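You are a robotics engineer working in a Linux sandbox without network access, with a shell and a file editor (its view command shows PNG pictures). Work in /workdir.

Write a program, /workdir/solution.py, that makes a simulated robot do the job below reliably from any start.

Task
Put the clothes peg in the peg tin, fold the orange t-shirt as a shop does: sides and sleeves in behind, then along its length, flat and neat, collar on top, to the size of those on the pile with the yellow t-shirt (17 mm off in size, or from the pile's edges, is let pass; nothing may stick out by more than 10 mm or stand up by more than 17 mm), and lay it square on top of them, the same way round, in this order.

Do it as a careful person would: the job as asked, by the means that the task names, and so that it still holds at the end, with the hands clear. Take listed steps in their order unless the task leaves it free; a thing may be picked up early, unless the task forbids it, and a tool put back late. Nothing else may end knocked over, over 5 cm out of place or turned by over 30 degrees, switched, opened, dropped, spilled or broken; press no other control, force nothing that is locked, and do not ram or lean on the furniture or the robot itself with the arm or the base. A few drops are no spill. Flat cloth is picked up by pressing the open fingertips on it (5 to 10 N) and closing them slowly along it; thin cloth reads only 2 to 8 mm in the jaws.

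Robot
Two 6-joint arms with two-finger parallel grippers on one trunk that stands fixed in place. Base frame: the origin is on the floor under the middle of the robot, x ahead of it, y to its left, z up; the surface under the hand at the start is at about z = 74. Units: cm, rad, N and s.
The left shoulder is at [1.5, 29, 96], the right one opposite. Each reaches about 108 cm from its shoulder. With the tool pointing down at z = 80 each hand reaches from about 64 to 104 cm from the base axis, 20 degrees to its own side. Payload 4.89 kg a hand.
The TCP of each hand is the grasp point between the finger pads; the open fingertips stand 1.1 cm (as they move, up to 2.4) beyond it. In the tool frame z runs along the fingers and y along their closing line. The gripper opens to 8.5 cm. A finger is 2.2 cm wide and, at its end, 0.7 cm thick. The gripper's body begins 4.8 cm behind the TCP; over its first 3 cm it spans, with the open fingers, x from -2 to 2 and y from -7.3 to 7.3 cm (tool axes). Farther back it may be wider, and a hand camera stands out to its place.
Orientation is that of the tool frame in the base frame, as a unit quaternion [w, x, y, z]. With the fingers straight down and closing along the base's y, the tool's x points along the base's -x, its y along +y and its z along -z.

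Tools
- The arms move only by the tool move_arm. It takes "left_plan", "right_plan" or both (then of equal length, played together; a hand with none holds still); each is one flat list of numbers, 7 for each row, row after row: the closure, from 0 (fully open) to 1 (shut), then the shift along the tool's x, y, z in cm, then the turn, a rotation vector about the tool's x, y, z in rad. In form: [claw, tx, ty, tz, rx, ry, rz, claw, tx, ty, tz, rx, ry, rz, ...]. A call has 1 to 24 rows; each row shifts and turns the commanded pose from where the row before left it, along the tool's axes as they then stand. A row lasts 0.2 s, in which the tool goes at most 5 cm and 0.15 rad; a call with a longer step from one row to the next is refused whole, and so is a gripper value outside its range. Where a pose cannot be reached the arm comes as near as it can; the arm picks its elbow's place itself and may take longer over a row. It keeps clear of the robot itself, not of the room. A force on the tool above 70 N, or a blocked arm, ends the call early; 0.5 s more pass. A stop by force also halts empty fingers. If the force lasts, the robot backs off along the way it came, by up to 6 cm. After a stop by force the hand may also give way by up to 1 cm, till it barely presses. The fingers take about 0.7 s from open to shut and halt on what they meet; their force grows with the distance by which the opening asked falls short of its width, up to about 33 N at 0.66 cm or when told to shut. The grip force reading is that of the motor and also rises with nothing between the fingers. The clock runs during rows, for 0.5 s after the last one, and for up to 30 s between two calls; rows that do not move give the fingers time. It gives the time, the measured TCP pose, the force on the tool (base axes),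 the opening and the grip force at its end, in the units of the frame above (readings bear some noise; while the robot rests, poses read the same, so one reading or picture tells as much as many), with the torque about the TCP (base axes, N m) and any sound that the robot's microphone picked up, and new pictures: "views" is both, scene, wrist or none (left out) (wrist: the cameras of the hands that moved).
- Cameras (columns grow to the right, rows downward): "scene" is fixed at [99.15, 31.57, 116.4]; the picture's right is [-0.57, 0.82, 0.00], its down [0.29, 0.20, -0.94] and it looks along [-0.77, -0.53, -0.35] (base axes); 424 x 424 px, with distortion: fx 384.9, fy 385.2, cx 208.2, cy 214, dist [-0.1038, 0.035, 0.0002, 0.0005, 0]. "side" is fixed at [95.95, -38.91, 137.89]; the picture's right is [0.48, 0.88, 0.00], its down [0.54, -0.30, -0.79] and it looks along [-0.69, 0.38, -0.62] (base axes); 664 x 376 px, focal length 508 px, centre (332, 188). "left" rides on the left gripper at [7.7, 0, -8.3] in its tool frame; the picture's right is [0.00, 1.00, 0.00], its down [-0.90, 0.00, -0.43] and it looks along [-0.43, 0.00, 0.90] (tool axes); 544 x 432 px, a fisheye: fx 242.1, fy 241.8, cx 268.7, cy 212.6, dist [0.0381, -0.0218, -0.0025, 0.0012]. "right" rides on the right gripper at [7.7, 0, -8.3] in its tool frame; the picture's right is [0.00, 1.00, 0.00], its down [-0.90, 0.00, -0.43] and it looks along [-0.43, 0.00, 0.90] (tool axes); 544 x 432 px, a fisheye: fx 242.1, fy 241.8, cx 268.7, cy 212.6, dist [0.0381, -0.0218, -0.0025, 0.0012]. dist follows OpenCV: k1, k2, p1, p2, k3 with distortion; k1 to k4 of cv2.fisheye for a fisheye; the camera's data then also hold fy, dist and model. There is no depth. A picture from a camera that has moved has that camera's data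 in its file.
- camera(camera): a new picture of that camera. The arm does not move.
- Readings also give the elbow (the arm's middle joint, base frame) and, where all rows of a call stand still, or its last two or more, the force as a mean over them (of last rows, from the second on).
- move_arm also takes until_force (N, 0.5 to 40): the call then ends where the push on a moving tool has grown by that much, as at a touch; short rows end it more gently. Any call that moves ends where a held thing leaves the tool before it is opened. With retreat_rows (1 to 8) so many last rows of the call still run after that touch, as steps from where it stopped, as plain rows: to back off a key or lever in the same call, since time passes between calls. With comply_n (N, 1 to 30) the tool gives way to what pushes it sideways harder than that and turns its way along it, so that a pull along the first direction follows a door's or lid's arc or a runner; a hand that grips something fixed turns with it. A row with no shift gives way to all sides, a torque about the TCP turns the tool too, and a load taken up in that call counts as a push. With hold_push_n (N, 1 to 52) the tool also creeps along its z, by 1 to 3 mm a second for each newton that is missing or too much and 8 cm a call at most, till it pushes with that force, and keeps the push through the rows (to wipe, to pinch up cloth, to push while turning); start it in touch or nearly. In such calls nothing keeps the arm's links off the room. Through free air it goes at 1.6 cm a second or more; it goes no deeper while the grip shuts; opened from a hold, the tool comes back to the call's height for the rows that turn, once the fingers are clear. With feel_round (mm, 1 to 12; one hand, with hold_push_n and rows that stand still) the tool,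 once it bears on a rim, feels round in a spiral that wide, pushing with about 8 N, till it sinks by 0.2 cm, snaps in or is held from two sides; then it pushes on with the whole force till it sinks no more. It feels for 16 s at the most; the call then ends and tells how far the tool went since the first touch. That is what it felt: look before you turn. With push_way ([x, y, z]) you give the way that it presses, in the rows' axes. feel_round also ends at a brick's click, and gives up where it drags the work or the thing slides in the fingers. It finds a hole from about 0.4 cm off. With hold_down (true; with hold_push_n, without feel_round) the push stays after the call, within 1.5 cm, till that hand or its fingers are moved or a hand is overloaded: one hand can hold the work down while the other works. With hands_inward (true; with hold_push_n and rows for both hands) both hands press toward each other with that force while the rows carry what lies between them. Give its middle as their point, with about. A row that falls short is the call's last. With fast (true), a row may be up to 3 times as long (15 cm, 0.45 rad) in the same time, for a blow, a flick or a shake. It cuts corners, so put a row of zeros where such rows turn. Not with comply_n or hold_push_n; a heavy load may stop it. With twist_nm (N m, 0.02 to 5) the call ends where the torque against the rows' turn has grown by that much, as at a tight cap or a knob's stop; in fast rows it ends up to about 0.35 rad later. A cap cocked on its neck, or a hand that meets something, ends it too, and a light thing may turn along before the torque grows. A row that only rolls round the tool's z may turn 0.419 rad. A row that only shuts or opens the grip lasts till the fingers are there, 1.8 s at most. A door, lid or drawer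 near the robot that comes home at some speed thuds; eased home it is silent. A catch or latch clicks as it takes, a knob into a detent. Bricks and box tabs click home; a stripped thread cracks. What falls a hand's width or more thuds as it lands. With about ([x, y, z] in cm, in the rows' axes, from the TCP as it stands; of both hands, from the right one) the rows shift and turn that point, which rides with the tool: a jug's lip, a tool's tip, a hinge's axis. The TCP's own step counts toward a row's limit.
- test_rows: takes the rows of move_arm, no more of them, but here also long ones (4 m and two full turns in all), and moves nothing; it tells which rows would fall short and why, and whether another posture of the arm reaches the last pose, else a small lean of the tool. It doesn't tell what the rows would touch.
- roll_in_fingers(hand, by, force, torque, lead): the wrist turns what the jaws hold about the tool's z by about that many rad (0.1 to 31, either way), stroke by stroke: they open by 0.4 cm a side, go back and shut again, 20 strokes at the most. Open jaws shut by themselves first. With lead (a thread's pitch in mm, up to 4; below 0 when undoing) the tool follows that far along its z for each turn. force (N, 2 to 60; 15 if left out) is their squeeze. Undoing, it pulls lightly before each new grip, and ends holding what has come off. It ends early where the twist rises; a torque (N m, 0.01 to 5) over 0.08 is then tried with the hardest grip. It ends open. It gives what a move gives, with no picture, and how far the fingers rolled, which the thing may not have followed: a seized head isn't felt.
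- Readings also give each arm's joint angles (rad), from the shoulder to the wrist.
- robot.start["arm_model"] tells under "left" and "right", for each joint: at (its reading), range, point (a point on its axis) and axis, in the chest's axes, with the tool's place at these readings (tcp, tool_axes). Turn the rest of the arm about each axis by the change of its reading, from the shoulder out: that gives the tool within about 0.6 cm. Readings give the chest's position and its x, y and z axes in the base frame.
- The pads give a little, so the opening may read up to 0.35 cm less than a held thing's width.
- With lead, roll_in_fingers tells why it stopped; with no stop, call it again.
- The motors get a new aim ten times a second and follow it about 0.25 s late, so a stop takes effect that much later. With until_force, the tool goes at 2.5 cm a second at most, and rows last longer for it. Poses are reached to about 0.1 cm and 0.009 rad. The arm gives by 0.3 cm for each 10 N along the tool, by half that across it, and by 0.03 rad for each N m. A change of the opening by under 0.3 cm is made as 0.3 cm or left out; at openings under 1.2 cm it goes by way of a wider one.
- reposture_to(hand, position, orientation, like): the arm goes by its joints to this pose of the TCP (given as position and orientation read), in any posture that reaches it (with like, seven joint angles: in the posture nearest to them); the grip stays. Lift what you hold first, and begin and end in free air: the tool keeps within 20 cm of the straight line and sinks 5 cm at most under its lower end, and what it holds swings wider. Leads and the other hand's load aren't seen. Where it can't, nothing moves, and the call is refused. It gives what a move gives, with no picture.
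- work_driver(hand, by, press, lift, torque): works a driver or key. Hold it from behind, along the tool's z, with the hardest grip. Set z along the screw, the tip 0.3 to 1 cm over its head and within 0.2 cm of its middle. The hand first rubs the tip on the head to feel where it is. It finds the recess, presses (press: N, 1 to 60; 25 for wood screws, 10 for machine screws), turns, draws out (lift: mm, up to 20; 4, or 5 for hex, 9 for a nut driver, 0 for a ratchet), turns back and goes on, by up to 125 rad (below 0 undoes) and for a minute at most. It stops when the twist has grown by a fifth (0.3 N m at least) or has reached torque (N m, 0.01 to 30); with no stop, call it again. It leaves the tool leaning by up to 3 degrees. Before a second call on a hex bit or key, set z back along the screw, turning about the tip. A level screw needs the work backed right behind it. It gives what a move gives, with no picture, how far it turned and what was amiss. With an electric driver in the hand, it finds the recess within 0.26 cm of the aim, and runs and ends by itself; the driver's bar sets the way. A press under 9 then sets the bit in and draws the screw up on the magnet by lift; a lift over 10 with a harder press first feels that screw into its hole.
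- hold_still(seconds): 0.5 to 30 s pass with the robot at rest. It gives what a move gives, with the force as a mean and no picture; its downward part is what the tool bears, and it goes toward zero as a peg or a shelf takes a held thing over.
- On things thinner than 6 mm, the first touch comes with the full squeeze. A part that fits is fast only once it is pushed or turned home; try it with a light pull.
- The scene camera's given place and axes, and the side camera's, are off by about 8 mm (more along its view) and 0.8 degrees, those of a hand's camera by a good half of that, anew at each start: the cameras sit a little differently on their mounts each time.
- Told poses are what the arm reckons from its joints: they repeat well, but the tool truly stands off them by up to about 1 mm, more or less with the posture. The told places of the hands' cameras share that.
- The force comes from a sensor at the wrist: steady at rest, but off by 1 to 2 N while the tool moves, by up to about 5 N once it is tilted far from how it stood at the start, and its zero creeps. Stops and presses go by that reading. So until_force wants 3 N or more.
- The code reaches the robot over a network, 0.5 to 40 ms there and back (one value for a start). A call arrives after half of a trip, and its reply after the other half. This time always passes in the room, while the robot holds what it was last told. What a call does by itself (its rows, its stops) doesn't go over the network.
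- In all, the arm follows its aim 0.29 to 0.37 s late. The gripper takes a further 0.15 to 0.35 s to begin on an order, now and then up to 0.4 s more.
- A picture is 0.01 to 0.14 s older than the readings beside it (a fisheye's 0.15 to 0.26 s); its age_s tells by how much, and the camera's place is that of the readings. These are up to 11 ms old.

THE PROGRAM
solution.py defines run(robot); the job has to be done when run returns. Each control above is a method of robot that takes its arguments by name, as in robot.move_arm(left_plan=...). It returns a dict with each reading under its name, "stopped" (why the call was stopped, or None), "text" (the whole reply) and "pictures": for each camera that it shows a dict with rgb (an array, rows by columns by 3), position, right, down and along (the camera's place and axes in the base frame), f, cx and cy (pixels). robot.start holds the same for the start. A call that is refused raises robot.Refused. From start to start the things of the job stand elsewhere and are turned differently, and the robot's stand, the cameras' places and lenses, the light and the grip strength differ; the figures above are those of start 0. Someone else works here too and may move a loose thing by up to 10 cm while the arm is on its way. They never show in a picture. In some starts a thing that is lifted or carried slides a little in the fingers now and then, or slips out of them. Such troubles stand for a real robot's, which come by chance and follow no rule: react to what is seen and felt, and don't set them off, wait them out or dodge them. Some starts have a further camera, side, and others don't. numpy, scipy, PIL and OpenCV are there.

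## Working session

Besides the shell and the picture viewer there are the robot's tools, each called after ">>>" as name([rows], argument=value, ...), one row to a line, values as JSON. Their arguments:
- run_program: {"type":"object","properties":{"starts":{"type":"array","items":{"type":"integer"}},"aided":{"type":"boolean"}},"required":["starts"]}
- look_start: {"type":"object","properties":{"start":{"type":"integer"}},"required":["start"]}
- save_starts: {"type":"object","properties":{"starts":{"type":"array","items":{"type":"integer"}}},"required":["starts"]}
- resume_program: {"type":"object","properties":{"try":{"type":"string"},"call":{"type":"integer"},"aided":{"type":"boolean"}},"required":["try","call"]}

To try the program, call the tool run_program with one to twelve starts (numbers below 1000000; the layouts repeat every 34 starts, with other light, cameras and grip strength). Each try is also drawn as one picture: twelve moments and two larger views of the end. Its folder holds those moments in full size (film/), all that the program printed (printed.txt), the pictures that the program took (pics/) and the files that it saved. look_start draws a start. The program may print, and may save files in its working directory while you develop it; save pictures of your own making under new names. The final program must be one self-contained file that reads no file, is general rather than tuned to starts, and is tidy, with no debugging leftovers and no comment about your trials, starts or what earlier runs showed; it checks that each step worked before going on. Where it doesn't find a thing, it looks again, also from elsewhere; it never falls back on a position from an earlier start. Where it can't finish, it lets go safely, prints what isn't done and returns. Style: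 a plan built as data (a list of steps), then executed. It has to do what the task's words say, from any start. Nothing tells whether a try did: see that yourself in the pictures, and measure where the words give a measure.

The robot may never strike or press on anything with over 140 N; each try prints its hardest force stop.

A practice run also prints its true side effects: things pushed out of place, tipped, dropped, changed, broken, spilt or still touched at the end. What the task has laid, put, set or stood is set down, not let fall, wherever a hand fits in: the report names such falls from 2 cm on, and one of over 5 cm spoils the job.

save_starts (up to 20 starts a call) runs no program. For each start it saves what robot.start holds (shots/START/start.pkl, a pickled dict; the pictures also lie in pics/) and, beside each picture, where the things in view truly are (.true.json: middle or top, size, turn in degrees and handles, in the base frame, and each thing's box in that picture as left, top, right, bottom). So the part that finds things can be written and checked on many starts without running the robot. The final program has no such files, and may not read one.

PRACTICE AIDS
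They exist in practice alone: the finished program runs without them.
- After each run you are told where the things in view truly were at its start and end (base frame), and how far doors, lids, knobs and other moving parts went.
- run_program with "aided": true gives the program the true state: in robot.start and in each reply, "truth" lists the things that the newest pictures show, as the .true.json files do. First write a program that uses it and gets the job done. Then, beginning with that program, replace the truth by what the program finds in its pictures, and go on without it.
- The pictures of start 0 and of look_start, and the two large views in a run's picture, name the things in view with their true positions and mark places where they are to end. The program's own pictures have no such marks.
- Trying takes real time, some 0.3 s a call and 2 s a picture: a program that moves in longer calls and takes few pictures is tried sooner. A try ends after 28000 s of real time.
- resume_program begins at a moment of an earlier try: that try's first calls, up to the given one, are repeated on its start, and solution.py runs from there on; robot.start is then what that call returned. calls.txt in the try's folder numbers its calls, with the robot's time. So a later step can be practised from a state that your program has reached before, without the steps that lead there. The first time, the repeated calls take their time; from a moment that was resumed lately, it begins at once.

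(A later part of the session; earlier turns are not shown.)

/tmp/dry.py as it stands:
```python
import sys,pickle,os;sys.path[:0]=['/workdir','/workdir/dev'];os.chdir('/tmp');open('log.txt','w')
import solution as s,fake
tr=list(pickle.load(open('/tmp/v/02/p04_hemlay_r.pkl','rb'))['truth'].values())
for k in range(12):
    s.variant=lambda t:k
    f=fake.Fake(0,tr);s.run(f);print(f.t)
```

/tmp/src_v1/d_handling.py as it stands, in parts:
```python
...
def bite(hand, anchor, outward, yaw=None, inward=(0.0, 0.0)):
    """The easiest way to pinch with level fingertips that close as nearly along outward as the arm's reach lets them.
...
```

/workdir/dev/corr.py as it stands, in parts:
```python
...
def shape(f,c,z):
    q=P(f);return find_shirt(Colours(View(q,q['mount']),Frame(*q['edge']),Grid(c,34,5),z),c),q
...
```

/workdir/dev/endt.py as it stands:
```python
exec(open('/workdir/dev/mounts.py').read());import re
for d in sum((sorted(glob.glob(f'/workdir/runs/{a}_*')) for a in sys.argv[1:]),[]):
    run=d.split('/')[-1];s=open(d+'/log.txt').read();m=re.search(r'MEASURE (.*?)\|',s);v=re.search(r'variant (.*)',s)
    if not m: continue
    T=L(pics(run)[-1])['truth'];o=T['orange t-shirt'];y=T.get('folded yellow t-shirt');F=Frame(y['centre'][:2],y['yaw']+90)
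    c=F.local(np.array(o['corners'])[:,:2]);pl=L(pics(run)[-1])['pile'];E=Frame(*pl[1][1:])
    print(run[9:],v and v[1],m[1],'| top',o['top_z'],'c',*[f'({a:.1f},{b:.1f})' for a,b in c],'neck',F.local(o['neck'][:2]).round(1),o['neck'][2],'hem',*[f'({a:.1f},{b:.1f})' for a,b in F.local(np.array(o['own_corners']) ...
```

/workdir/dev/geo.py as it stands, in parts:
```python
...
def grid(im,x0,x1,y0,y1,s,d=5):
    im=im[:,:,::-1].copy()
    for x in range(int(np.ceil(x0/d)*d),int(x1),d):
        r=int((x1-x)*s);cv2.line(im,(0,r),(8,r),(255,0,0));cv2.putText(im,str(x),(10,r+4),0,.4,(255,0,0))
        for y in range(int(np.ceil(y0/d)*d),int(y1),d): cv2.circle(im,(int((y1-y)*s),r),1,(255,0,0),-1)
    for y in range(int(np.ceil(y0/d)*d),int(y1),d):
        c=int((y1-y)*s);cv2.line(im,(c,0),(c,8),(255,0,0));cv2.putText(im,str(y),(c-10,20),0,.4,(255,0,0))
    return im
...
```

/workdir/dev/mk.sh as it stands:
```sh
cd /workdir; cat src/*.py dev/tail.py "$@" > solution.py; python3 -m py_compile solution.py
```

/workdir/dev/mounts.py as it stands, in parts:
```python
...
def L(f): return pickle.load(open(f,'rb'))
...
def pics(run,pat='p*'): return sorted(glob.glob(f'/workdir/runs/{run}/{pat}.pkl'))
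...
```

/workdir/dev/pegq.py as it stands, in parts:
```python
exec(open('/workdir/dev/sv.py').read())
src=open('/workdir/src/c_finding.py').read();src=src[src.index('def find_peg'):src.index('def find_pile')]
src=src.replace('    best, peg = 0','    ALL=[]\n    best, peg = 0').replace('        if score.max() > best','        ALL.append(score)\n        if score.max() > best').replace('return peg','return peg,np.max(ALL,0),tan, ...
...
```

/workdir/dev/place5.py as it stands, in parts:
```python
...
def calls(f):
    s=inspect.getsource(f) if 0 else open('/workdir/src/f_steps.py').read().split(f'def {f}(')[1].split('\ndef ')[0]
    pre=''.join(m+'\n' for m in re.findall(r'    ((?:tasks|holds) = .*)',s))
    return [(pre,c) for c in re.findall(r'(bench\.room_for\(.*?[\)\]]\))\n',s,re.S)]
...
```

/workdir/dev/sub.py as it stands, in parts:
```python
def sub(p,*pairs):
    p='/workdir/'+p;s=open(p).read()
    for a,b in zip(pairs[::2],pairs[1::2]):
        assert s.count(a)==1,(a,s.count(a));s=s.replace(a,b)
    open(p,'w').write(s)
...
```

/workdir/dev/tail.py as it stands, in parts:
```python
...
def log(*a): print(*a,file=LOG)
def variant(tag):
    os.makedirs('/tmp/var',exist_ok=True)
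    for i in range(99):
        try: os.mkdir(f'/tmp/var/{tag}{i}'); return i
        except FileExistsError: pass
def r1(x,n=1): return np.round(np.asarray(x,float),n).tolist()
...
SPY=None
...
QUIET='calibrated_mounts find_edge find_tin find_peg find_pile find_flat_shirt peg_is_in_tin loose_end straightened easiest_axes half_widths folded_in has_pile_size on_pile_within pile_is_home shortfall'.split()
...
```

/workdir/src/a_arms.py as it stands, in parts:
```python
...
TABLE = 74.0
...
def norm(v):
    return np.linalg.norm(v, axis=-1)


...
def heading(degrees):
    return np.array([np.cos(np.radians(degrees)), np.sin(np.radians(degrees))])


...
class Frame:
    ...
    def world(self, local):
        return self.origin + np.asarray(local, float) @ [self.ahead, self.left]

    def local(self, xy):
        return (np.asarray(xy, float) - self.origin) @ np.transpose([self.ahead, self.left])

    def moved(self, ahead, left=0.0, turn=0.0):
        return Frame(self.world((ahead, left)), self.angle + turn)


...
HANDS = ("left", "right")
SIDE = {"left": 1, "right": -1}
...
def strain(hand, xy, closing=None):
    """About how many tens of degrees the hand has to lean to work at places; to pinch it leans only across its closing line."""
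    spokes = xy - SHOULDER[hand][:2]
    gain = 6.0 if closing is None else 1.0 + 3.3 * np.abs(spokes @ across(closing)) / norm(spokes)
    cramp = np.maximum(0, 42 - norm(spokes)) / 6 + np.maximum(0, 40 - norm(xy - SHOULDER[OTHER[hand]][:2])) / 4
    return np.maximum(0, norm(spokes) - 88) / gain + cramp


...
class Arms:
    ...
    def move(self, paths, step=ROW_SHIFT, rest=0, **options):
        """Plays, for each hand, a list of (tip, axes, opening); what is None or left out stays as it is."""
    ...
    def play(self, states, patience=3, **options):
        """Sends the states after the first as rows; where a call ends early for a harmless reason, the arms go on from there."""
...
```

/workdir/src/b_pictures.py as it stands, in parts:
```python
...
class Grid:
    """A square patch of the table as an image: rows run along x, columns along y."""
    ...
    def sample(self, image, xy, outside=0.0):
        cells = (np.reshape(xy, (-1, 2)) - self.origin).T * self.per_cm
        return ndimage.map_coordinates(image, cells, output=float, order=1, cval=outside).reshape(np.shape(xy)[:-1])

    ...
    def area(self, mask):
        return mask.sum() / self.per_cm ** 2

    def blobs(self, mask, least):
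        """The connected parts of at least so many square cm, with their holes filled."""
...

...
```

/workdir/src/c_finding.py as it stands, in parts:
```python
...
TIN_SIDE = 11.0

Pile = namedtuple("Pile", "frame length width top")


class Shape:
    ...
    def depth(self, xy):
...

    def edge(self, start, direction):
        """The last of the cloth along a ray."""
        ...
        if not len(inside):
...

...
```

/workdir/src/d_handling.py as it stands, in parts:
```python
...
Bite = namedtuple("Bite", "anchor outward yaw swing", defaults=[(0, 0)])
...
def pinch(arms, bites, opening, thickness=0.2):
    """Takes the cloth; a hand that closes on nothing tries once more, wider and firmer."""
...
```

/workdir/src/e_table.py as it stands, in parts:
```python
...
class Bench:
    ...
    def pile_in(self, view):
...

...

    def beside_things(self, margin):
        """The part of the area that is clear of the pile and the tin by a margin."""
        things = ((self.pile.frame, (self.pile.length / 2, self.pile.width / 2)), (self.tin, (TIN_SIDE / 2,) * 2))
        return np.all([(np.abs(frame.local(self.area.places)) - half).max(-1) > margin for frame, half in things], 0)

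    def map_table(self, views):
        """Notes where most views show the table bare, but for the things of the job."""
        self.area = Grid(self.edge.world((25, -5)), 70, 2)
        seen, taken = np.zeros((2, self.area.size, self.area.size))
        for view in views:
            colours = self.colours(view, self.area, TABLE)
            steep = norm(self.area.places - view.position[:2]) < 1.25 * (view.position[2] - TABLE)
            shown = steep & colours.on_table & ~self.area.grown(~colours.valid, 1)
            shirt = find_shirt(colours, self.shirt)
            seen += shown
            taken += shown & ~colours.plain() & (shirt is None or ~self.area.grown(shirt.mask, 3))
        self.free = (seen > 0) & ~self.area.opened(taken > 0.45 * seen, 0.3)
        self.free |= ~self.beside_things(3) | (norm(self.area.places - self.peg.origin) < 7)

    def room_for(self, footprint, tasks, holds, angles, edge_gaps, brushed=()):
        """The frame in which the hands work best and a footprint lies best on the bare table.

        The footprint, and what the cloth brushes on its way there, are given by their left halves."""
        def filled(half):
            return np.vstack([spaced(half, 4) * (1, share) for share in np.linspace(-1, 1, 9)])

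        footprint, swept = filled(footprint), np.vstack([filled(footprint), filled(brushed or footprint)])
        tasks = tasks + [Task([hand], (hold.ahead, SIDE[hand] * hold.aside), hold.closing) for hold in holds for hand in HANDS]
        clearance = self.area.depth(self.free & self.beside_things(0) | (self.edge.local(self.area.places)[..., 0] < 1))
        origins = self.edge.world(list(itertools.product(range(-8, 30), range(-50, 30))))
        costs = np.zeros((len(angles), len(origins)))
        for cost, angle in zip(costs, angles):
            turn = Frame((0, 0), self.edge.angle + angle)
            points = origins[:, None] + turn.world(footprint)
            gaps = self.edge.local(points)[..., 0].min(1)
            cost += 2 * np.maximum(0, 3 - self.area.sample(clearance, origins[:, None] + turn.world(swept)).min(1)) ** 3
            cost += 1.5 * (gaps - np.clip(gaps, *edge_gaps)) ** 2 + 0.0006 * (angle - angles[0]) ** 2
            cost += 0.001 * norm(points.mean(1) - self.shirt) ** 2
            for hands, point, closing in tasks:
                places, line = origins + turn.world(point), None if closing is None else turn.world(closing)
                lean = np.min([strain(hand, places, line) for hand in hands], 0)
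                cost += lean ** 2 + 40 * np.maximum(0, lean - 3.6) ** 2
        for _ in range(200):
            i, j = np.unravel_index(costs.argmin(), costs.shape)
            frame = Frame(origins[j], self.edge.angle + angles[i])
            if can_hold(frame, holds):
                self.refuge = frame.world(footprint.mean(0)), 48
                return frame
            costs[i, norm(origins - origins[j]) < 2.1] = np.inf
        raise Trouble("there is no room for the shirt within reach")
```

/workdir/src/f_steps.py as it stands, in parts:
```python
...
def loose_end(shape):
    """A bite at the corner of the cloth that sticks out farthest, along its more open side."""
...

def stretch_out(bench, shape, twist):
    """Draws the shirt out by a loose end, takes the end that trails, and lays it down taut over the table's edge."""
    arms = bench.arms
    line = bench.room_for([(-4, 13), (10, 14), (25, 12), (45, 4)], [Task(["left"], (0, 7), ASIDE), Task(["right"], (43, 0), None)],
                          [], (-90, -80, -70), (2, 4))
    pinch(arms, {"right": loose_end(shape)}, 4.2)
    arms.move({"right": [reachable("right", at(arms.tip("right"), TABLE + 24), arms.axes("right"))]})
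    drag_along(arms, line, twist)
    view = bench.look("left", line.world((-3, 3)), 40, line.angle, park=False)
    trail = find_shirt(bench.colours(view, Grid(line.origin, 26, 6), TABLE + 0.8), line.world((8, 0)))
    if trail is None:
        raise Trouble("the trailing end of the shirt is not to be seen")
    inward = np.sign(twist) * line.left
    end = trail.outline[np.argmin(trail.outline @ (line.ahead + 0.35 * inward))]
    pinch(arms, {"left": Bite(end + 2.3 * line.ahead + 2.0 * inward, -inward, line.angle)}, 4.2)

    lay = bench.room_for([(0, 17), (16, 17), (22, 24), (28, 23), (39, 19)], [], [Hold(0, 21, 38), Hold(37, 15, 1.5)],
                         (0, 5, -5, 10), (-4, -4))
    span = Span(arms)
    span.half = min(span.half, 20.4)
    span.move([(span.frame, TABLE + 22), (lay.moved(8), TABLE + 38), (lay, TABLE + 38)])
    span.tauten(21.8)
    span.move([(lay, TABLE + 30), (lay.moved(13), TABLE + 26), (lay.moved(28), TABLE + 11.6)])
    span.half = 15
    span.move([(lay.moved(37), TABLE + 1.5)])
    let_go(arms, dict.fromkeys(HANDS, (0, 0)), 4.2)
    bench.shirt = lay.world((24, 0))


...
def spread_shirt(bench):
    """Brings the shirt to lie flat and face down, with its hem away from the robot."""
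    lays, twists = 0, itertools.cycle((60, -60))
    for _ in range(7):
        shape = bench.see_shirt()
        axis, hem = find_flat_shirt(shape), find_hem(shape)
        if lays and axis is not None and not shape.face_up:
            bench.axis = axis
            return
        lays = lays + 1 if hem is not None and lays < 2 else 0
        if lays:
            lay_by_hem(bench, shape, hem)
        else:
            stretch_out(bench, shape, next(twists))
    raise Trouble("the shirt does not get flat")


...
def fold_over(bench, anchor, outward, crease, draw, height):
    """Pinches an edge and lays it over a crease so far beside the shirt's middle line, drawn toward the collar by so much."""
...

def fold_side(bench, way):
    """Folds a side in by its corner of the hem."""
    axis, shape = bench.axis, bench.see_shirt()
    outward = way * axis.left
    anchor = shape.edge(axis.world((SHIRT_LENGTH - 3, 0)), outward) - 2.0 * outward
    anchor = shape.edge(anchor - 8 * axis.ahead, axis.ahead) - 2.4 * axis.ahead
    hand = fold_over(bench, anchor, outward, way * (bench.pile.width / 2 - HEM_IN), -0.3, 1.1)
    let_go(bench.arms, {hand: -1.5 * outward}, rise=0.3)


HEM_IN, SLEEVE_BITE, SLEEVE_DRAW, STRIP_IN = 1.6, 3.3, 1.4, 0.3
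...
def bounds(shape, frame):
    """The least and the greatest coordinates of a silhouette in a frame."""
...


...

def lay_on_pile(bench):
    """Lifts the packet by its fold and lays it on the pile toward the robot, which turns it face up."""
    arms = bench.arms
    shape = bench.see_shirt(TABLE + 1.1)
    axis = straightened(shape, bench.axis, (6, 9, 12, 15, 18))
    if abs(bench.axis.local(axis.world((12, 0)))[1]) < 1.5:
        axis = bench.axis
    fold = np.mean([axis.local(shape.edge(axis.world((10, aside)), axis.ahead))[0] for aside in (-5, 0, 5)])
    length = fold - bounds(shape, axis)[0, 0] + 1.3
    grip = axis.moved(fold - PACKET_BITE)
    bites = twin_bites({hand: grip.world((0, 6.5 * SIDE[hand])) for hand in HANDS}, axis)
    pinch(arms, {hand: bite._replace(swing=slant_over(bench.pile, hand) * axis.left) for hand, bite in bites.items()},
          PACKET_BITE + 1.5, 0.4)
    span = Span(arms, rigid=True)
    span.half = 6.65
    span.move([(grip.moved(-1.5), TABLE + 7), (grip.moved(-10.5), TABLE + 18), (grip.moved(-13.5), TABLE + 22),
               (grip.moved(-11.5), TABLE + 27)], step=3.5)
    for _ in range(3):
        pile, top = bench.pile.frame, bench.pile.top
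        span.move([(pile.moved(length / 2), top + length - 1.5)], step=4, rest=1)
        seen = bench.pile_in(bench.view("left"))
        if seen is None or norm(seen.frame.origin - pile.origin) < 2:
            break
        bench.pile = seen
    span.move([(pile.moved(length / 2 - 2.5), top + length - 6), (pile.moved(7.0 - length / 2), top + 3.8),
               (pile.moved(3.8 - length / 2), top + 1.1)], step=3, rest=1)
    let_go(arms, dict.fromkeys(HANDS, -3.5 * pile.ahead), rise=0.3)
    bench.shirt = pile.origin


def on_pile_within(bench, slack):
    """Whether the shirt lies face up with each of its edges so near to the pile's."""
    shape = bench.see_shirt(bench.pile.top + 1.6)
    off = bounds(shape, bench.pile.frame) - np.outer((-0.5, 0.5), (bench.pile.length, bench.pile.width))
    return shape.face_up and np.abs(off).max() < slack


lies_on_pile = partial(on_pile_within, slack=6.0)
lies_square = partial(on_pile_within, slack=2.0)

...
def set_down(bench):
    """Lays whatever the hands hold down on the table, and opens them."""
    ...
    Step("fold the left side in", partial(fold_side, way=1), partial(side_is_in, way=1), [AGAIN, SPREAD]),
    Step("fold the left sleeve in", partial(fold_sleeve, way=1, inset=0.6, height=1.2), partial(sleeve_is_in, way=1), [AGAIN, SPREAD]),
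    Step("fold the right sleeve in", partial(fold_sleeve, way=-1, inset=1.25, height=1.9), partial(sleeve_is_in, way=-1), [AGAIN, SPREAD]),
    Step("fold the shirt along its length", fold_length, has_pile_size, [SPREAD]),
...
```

View /workdir/dev/m.jpg

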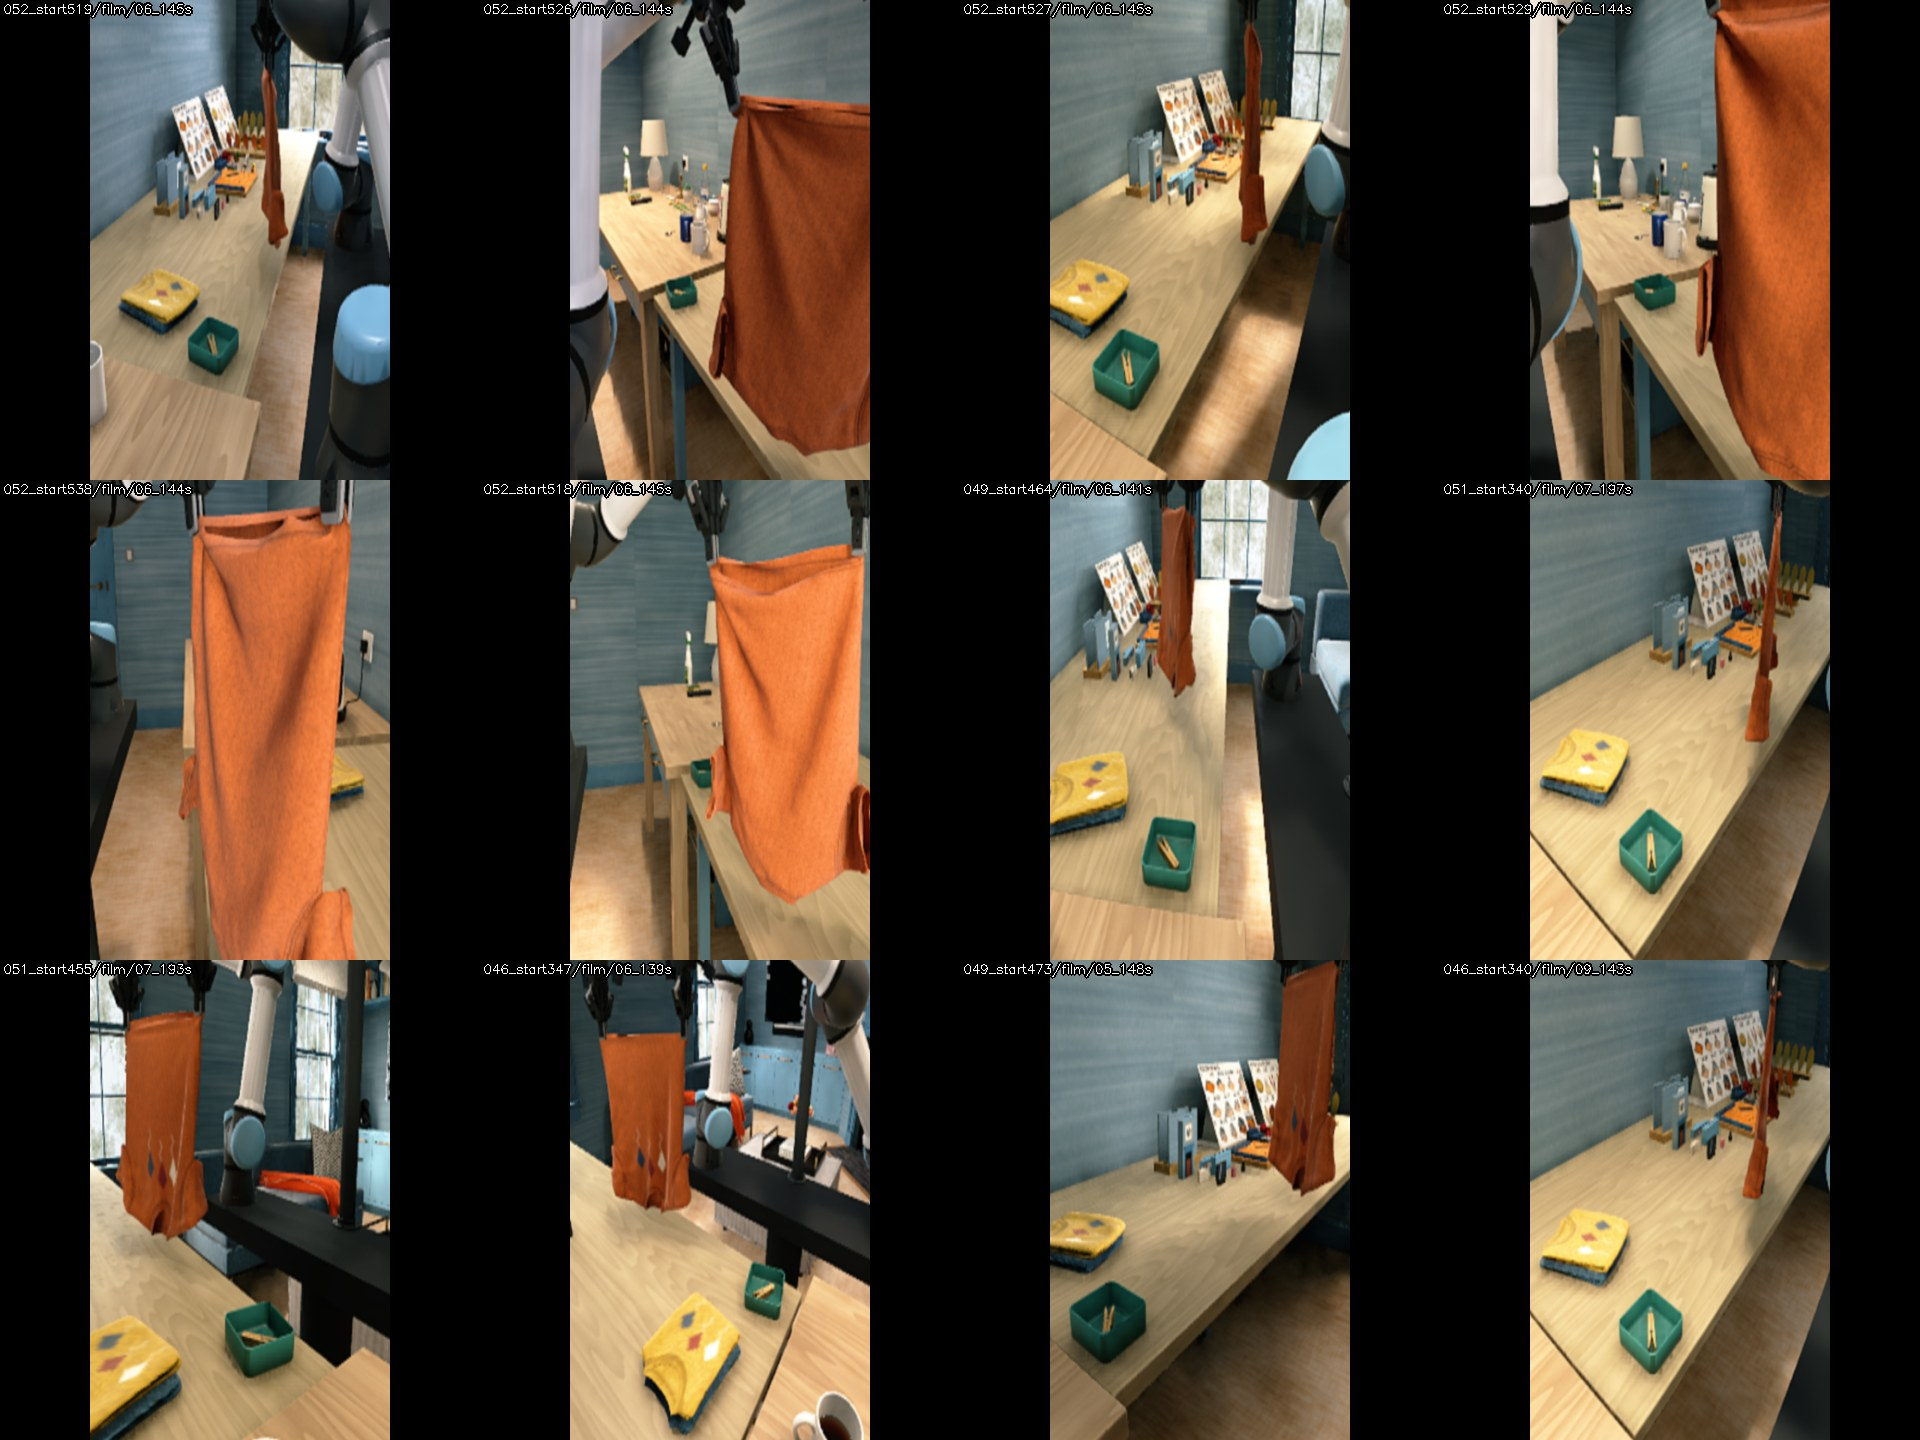

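```bash
cd /workdir; cat > /tmp/a.py <<'E'
exec(open('/workdir/dev/mounts.py').read());import re,os
T=L(pics('052_start511')[-1])['truth']
for k in T:
    if 'shirt' in k: print(T[k])
E
python3 /tmp/a.py; python3 dev/endt.py 052 | cut -c1-220
```

```text
{'name': 'orange t-shirt', 'centre': [60.4, 12.6, 79.7], 'corners': [[48.5, 16.3, 80.1], [55.1, 1.8, 80.0], [73.9, 8.9, 78.7], [65.7, 25.7, 78.4]], 'top_z': 81.8, 'own_corners': [[65.4, 19.9, 78.6], [66.9, 11.6, 78.3], [61.1, 16.1, 79.6], [67.2, 11.4, 80.4]], 'lies_open': 0.28, 'neck': [71.8, 18.2, 77.4]}
{'name': 'folded yellow t-shirt', 'centre': [60.9, 12.7, 77.1], 'size': [18.9, 22.9, 2.1], 'yaw': -62.0, 'tilt': 0, 'foot_top_z': [76.1, 78.2]}
{'name': 'folded blue t-shirt', 'centre': [61.5, 13.2, 75.0], 'size': [18.9, 22.9, 2.1], 'yaw': -64.0, 'tilt': 0, 'foot_top_z': [73.8, 76.2]}
511 None x -11.0..12.3 y -9.7..9.7 size 23.3x19.4  | top 81.8 c (-9.3,9.0) (-10.2,-6.9) (9.7,-9.5) (10.3,9.2) neck [12.2 -0.3] 77.4 hem (7.4,4.2) (4.8,-3.8) est [-0.1  0.1] 1
518 None x -11.2..11.1 y -8.8..8.8 size 22.3x17.6  | top 81.5 c (-10.6,8.1) (-10.6,-7.6) (11.7,-5.9) (11.6,4.8) neck [10.7 -0.6] 78.3 hem (7.8,1.9) (8.8,-2.9) est [0.1 0.1] 1
519 None x -10.6..11.4 y -9.9..9.8 size 22.0x19.7  | top 81.7 c (-10.1,-9.1) (11.6,-6.3) (9.2,8.2) (-10.2,9.4) neck [10.7 -1.5] 78.3 hem (7.7,5.3) (7.8,-2.9) est [ 0.1 -0. ] 1
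525 None x -10.9..12.4 y -11.1..9.1 size 23.3x20.2  | top 81.5 c (-9.2,8.3) (-9.6,-7.4) (10.3,-10.3) (10.8,8.3) neck [12.2 -1.6] 77.8 hem (9.5,2.4) (8.5,-4.8) est [0.6 0.2] 4
526 None x -11.8..11.6 y -10.4..9.5 size 23.4x19.9  | top 81.4 c (-11.3,-8.5) (10.5,-9.4) (10.1,8.0) (-9.8,8.7) neck [10.8 -3.9] 78.3 hem (8.5,4.3) (7.7,-2.3) est [-0.1  0.1] 0
527 None x -11.4..11.6 y -7.7..10.8 size 23.0x18.5  | top 81.6 c (-10.8,7.6) (-9.6,-7.4) (12.5,-4.5) (7.8,10.9) neck [11.1  0.8] 78.3 hem (7.1,4.1) (8.3,-2.2) est [ 0. -0.] 1
529 None x -11.0..12.5 y -8.2..11.5 size 23.5x19.8  | top 81.8 c (-10.7,-6.8) (11.7,-6.9) (10.3,10.0) (-9.0,9.2) neck [11.2 -1.4] 78.3 hem (7.5,6.4) (6.2,-0.6) est [-0.   0.2] 1
535 None x -11.1..11.7 y -11.2..9.3 size 22.8x20.6  | top 81.9 c (-10.3,-7.7) (9.3,-10.8) (10.1,8.7) (-8.8,7.9) neck [11.2 -2.2] 78.2 hem (10.8,6.7) (8.8,-3.4) est [0.2 0.5] -4
538 None x -11.0..12.1 y -10.1..9.6 size 23.2x19.8  | top 81.5 c (-10.4,8.0) (-10.2,-7.8) (10.3,-9.3) (10.5,7.3) neck [11.7 -0.7] 78.3 hem (6.9,3.1) (6.9,-2.4) est [0.  0.1] 1
539 None x -10.8..12.4 y -9.8..10.5 size 23.2x20.3  | top 81.6 c (-9.5,8.5) (-10.0,-9.1) (11.1,-8.7) (10.1,9.9) neck [11.9 -0.8] 78.1 hem (6.4,4.0) (7.4,-2.1) est [ 0. -0.] 1
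542 None x -11.4..10.7 y -10.1..9.7 size 22.2x19.8  | top 81.7 c (-11.2,-8.2) (9.4,-10.0) (7.8,9.5) (-10.4,7.7) neck [10.1 -1.9] 78.3 hem (8.7,5.1) (6.8,-3.5) est [-0.2 -0.1] 2
```

```bash
cd /workdir; cp -r src dev/src_old6; cat dev/sub.py; cat > /tmp/e.py <<'E'
exec(open('/workdir/dev/sub.py').read())
sub('src/e_table.py',
'''    def beside_things(self, margin):
        """The part of the area that is clear of the pile and the tin by a margin."""
        things = ((self.pile.frame, (self.pile.length / 2, self.pile.width / 2)), (self.tin, (TIN_SIDE / 2,) * 2))
        return np.all([(np.abs(frame.local(self.area.places)) - half).max(-1) > margin for frame, half in things], 0)
''','''    def clearance(self, xy):
        """How far places are from the pile and the tin."""
        things = ((self.pile.frame, half_size(self.pile)), (self.tin, TIN_SIDE / 2))
        return np.min([(np.abs(frame.local(xy)) - half).max(-1) for frame, half in things], 0)
''',
"self.free |= ~self.beside_things(3) | (norm(self.area.places - self.peg.origin) < 7)",
"self.free |= (self.clearance(self.area.places) < 2.6) | (norm(self.area.places - self.peg.origin) < 7)",
'''        clearance = self.area.depth(self.free & self.beside_things(0) | (self.edge.local(self.area.places)[..., 0] < 1))
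''','''        places = self.area.places
        room = self.area.depth(self.free & (self.clearance(places) > 0) | (self.edge.local(places)[..., 0] < 1))
''',
"3 - self.area.sample(clearance, origins","3 - self.area.sample(room, origins",
'''                places, line = origins + turn.world(point), None if closing is None else turn.world(closing)
                lean = np.min([strain(hand, places, line) for hand in hands], 0)
''','''                line = None if closing is None else turn.world(closing)
                lean = np.min([strain(hand, origins + turn.world(point), line) for hand in hands], 0)
''')
sub('src/c_finding.py',
'''Pile = namedtuple("Pile", "frame length width top")
''','''# The pile's length and width are those of its top face, without its rounded rim.
Pile = namedtuple("Pile", "frame length width top")
PILE_RIM = 0.6


def half_size(pile):
    return np.array([pile.length, pile.width]) / 2 + PILE_RIM
''')
sub('src/f_steps.py',
'''def fold_side(bench, way):
    """Folds a side in by its corner of the hem."""
''','''def fold_side(bench, way):
    """Folds a side in by its corner of the hem, which is pinched from the side where there is room for a finger."""
''',
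'''    hand = fold_over(bench, anchor, outward, way * (bench.pile.width / 2 - HEM_IN), -0.3, 1.1)
''','''    cramped = bench.clearance(anchor + 3 * outward) < 2.0
    hand = fold_over(bench, anchor, axis.ahead if cramped else outward, way * (bench.pile.width / 2 - HEM_IN), -0.3, 1.1)
''',
'''def lay_on_pile(bench):
''','''def hanging_off_centre(bench, views):
    """How far the packet that hangs over the pile is to the left of the pile's middle line."""
    frame, sides = bench.pile.frame, []
    for hand, view in views.items():
        colours = bench.colours(view, Grid(frame.world((11, 5 * SIDE[hand])), 14, 8), bench.pile.top + 8)
        cloth = max(colours.grid.blobs(colours.cloth(), 3), key=np.sum, default=None)
        sides.append(0 if cloth is None else np.percentile(SIDE[hand] * frame.local(colours.grid.places[cloth])[:, 1], 99.7))
    return (sides[0] - sides[1]) / 2 if all(6 < side < 13 for side in sides) else 0


def lay_on_pile(bench):
''',
'''        seen = bench.pile_in(bench.view("left"))
        if seen is None or norm(seen.frame.origin - pile.origin) < 2:
            break
        bench.pile = seen
    span.move([(pile.moved(length / 2 - 2.5), top + length - 6), (pile.moved(7.0 - length / 2), top + 3.8),
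               (pile.moved(3.8 - length / 2), top + 1.1)], step=3, rest=1)
''','''        views = {hand: bench.view(hand) for hand in HANDS}
        seen = bench.pile_in(views["left"])
        if seen is None or norm(seen.frame.origin - pile.origin) < 2:
            break
        bench.pile = seen
    line = pile.moved(0, -hanging_off_centre(bench, views))
    span.move([(line.moved(length / 2), top + length - 1.5)], step=0.5, rest=2)
    span.move([(line.moved(length / 2 - 2.5), top + length - 6), (line.moved(7.0 - length / 2), top + 3.8),
               (line.moved(3.8 - length / 2), top + 1.1)], step=3, rest=1)
''',
'''    off = bounds(shape, bench.pile.frame) - np.outer((-0.5, 0.5), (bench.pile.length, bench.pile.width))
''','''    off = bounds(shape, bench.pile.frame) - np.outer((-1, 1), half_size(bench.pile))
''',
"way=1, inset=0.6","way=1, inset=0.8","way=-1, inset=1.25","way=-1, inset=1.35")
E
python3 /tmp/e.py; grep -n "beside_things" src/*.py dev/*.py | head; python3 dev/place5.py 052_start531 052_start529 052_start539 052_start526 052_start527 052_start542
```

```text
def sub(p,*pairs):
    p='/workdir/'+p;s=open(p).read()
    for a,b in zip(pairs[::2],pairs[1::2]):
        assert s.count(a)==1,(a,s.count(a));s=s.replace(a,b)
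    open(p,'w').write(s)
def between(p,a,b,new):
    p='/workdir/'+p;s=open(p).read();i=s.index(a);j=s.index(b,i) if b else len(s);open(p,'w').write(s[:i]+new+s[j:])
21 [ 46. -23.]-89 [ 26. -38.]-4 [ 38. -44.]11 [[(0, 36), (0, 0)], [(0, 4), (0, 0)]] 4.5
19 [ 60. -20.]-80 [ 40. -33.]-5 [ 51. -46.]25 [[(8, 36), (0, 0)], [(0, 12), (0, 0)]] 4.4
29 [ 59. -19.]-90 [ 40. -41.]5 [ 48. -49.]25 [[(0, 36), (0, 0)], [(0, 12), (0, 0)]] 4.2
16 [ 65. -15.]-90 [ 47. -37.]10 [ 53. -47.]30 [[(0, 32), (0, 0)], [(0, 12), (0, 0)]] 4.1
17 [ 54. -15.]-90 [ 37. -38.]10 [ 44. -40.]20 [[(0, 20), (0, 0)], [(0, 0), (0, 0)]] 4.1
32 [76.  1.]-90 [ 57. -22.]10 [ 66. -40.]45 [[(0, 28), (16, 28)], [(0, 8), (0, 0)]] 3.1
```

```bash
cd /workdir; cat > /tmp/e.py <<'E'
exec(open('/workdir/dev/sub.py').read())
sub('src/f_steps.py',
'''def stretch_out(bench, shape, twist):
    """Draws the shirt out by a loose end, takes the end that trails, and lays it down taut over the table's edge."""
''','''def stretch_out(bench, bite, twist):
    """Draws the shirt out by a bite, takes the end that trails, and lays it down taut over the table's edge."""
''',
'''    pinch(arms, {"right": loose_end(shape)}, 4.2)
''','''    pinch(arms, {"right": bite}, 4.2, bench.pile.top - TABLE + 0.4 if bench.clearance(bite.anchor) < 1 else 0.2)
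''',
"    span.half = 15\n","    span.half = min(span.half, 15)\n",
'''        else:
            stretch_out(bench, shape, next(twists))
''','''        elif bench.axis and shape.grid.area(shape.mask) < 600:   # folded up: it falls open when taken by its top layer
            stretch_out(bench, Bite(shape.centre, heading(-90), 0), next(twists))
        else:
            stretch_out(bench, loose_end(shape), next(twists))
        bench.axis = None
''',
"lies_square = partial(on_pile_within, slack=2.0)","lies_square = partial(on_pile_within, slack=1.9)")
E
python3 /tmp/e.py; cat > dev/x22.py <<'E'
QUIET.append('hanging_off_centre')
_h=hanging_off_centre
def hanging_off_centre(bench,views):
    frame,sides=bench.pile.frame,[]
    for hand,view in views.items():
        colours=bench.colours(view,Grid(frame.world((11,5*SIDE[hand])),14,8),bench.pile.top+8)
        cloth=max(colours.grid.blobs(colours.cloth(),3),key=np.sum,default=None)
        sides.append(0 if cloth is None else np.percentile(SIDE[hand]*frame.local(colours.grid.places[cloth])[:,1],99.7))
    log('HANG',r1(sides));return _h(bench,views)
@guarded
def run(robot):
    PLAN0[2]=PLAN0[2]._replace(remedies=[])
    b=play(robot,most=1);v=variant('x22')%2;log('REDO',v);SPY.stack=[]
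    if b.pile_home: return
    if v: b.axis=None
    try: spread_shirt(b);print('respread ok',v)
    except Trouble as t: print('respread',v,t);set_down(b)
E
sh dev/mk.sh dev/x22.py; cat dev/dry.py | head -40; python3 dev/dry.py 2>&1 | tail -8; rm -rf /tmp/var
```

```text
import os,sys
exec(open('/workdir/dev/mounts.py').read())
os.makedirs('/tmp/dry',exist_ok=True);os.chdir('/tmp/dry');os.system('rm -f log.txt *.pkl')
exec(open('/workdir/dev/tail.py').read())
from fake import Fake
pics,mounts=L('/tmp/cal238.pkl')
class F(Fake):
    k=0
    def camera(s,camera):
        own=[p for h,p in pics if h==camera];s.k+=1
        return dict(text='',stopped=None,pictures={camera:own[s.k%len(own)]},truth=None)
def shp(P,axis):
    g=Grid(axis.world((20,0)),40,5);m=np.zeros((g.size,)*2,np.uint8)
    cv2.fillPoly(m,[np.int32((axis.world(P)-g.origin)*5)[:,::-1].copy()],1);c=Colours.__new__(Colours);c.grid=g;c.edge=Frame((10,0),0);c.white_or_blue=lambda:m>1;return Shape(c,m>0)
def attempt(f,*a):
    t=time.time()
    try: r=f(*a);print(f.__name__,'ok',r,SPY.last['clock'],round(time.time()-t,1))
    except Exception: print(f.__name__,traceback.format_exc()[-700:])
b=Bench(trace(F(0)))
attempt(survey,b);snapshot(b,1);restore(b,f'state{SPY.n:03d}_1.st')
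ax=Frame((42,-15),3)
srch=b.search
b.search=lambda finder,near,what,*a:(b.look('left',near),dict(peg=b.peg).get(what[-3:],False))[1]
find_peg=lambda *p:b.peg
tin_in=lambda b,v:b.tin
attempt(put_peg_in_tin,b)
Bench.see_shirt=lambda s,z=0:(s.look('right',s.shirt,50),S)[1]
S=shp(SHIRT_OUTLINE,ax)
fs=find_shirt;find_shirt=lambda c,n:S
attempt(stretch_out,b,S,60);attempt(stretch_out,b,S,-60)
attempt(lay_by_hem,b,shp(SHIRT_OUTLINE,Frame((70,-15),180)),Frame((45,-15),180))
attempt(spread_shirt,b)
b.axis=ax
for w in(1,-1): attempt(fold_side,b,w)
for w in(1,-1): attempt(fold_sleeve,b,w,1,1.2)
S=shp(mirrored([(0,0),(-1.6,5.5),(0,8.7),(42.6,7.7)]),ax)
attempt(folded_in,b,1,range(5,40,2),2)
attempt(fold_length,b)
S=shp(mirrored([(0,0),(-1.6,5.5),(0,8.7),(20.6,8.7)]),ax)
attempt(has_pile_size,b)
put_pile_back ok None 430.5 0.1
P(F([95.3, -10.1],34.0),[21.7, 17.5, 77.6])
draw_pile_near ok None 444.5 0.0
   (0, -12) (0, 4)   (0, -12) (0, 4)   (0, -12) (0, 4)   (0, -12) (0, 4)   (0, -12) (0, 4)   (22, -14) (57, 2)   (22, -14) (57, 2)   (12, -13) (43, 7)   (0, -12) (3, 3)   (0, -12) (0, 4)lay_on_pile ok None 471.5 1.6
put_pile_back ok None 484.8 0.1
P(F([91.0, 4.2],21.0),[21.7, 17.5, 77.6])
set_down ok None 495.4 0.0
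set_down ok None 506.8 0.0
```

```bash
cd /workdir; sed -i 's/attempt(stretch_out,b,S,60);attempt(stretch_out,b,S,-60)/attempt(stretch_out,b,loose_end(S),60);attempt(stretch_out,b,Bite(S.centre,heading(-90),0),-60)/' dev/dry.py; python3 dev/dry.py 2>&1 | grep -v "^ *(" | cut -c1-160 | head -50
```

```text
survey ok None 18.2 17.6
put_peg_in_tin Traceback (most recent call last):
  File "/workdir/dev/dry.py", line 17, in attempt
    try: r=f(*a);print(f.__name__,'ok',r,SPY.last['clock'],round(time.time()-t,1))
           ~^^^^
  File "<string>", line 51, in g
  File "/workdir/src/f_steps.py", line 85, in put_peg_in_tin
    hand = take_peg(bench)
  File "<string>", line 51, in g
  File "/workdir/src/f_steps.py", line 75, in take_peg
    raise Trouble("the peg is not in the jaws")
Trouble: the peg is not in the jaws

stretch_out ok None 70.9 1.3
stretch_out ok None 114.2 1.2
lay_by_hem ok None 142.6 2.6
spread_shirt ok None 175.3 5.2
fold_side ok None 191.6 0.1
fold_side ok None 208.3 0.1
fold_sleeve ok None 225.9 0.1
fold_sleeve ok None 243.7 0.1
folded_in ok True 246.4 0.0
fold_length ok None 262.3 1.2
has_pile_size ok True 267.1 0.0
lay_on_pile ok None 290.6 1.9
on_pile_within ok False 295.8 0.0
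draw_pile_near ok None 295.8 0.0
put_pile_back ok None 321.4 0.0
P(F([85.0, 18.0],8.0),[21.7, 17.5, 77.6])
draw_pile_near ok None 321.4 0.0
put_pile_back ok None 351.5 0.0
P(F([88.0, 18.0],-8.0),[21.7, 17.5, 77.6])
draw_pile_near ok None 362.0 0.0
put_pile_back ok None 406.0 0.1
P(F([76.5, 4.0],26.0),[21.7, 17.5, 77.6])
draw_pile_near ok None 416.1 0.0
put_pile_back ok None 460.2 0.1
P(F([85.9, 30.5],-23.0),[21.7, 17.5, 77.6])
draw_pile_near ok None 471.1 0.0
put_pile_back ok None 514.0 0.1
P(F([95.3, -10.1],34.0),[21.7, 17.5, 77.6])
draw_pile_near ok None 528.0 0.0
put_pile_back ok None 568.3 0.1
P(F([91.0, 4.2],21.0),[21.7, 17.5, 77.6])
set_down ok None 578.9 0.0
set_down ok None 590.3 0.0
```

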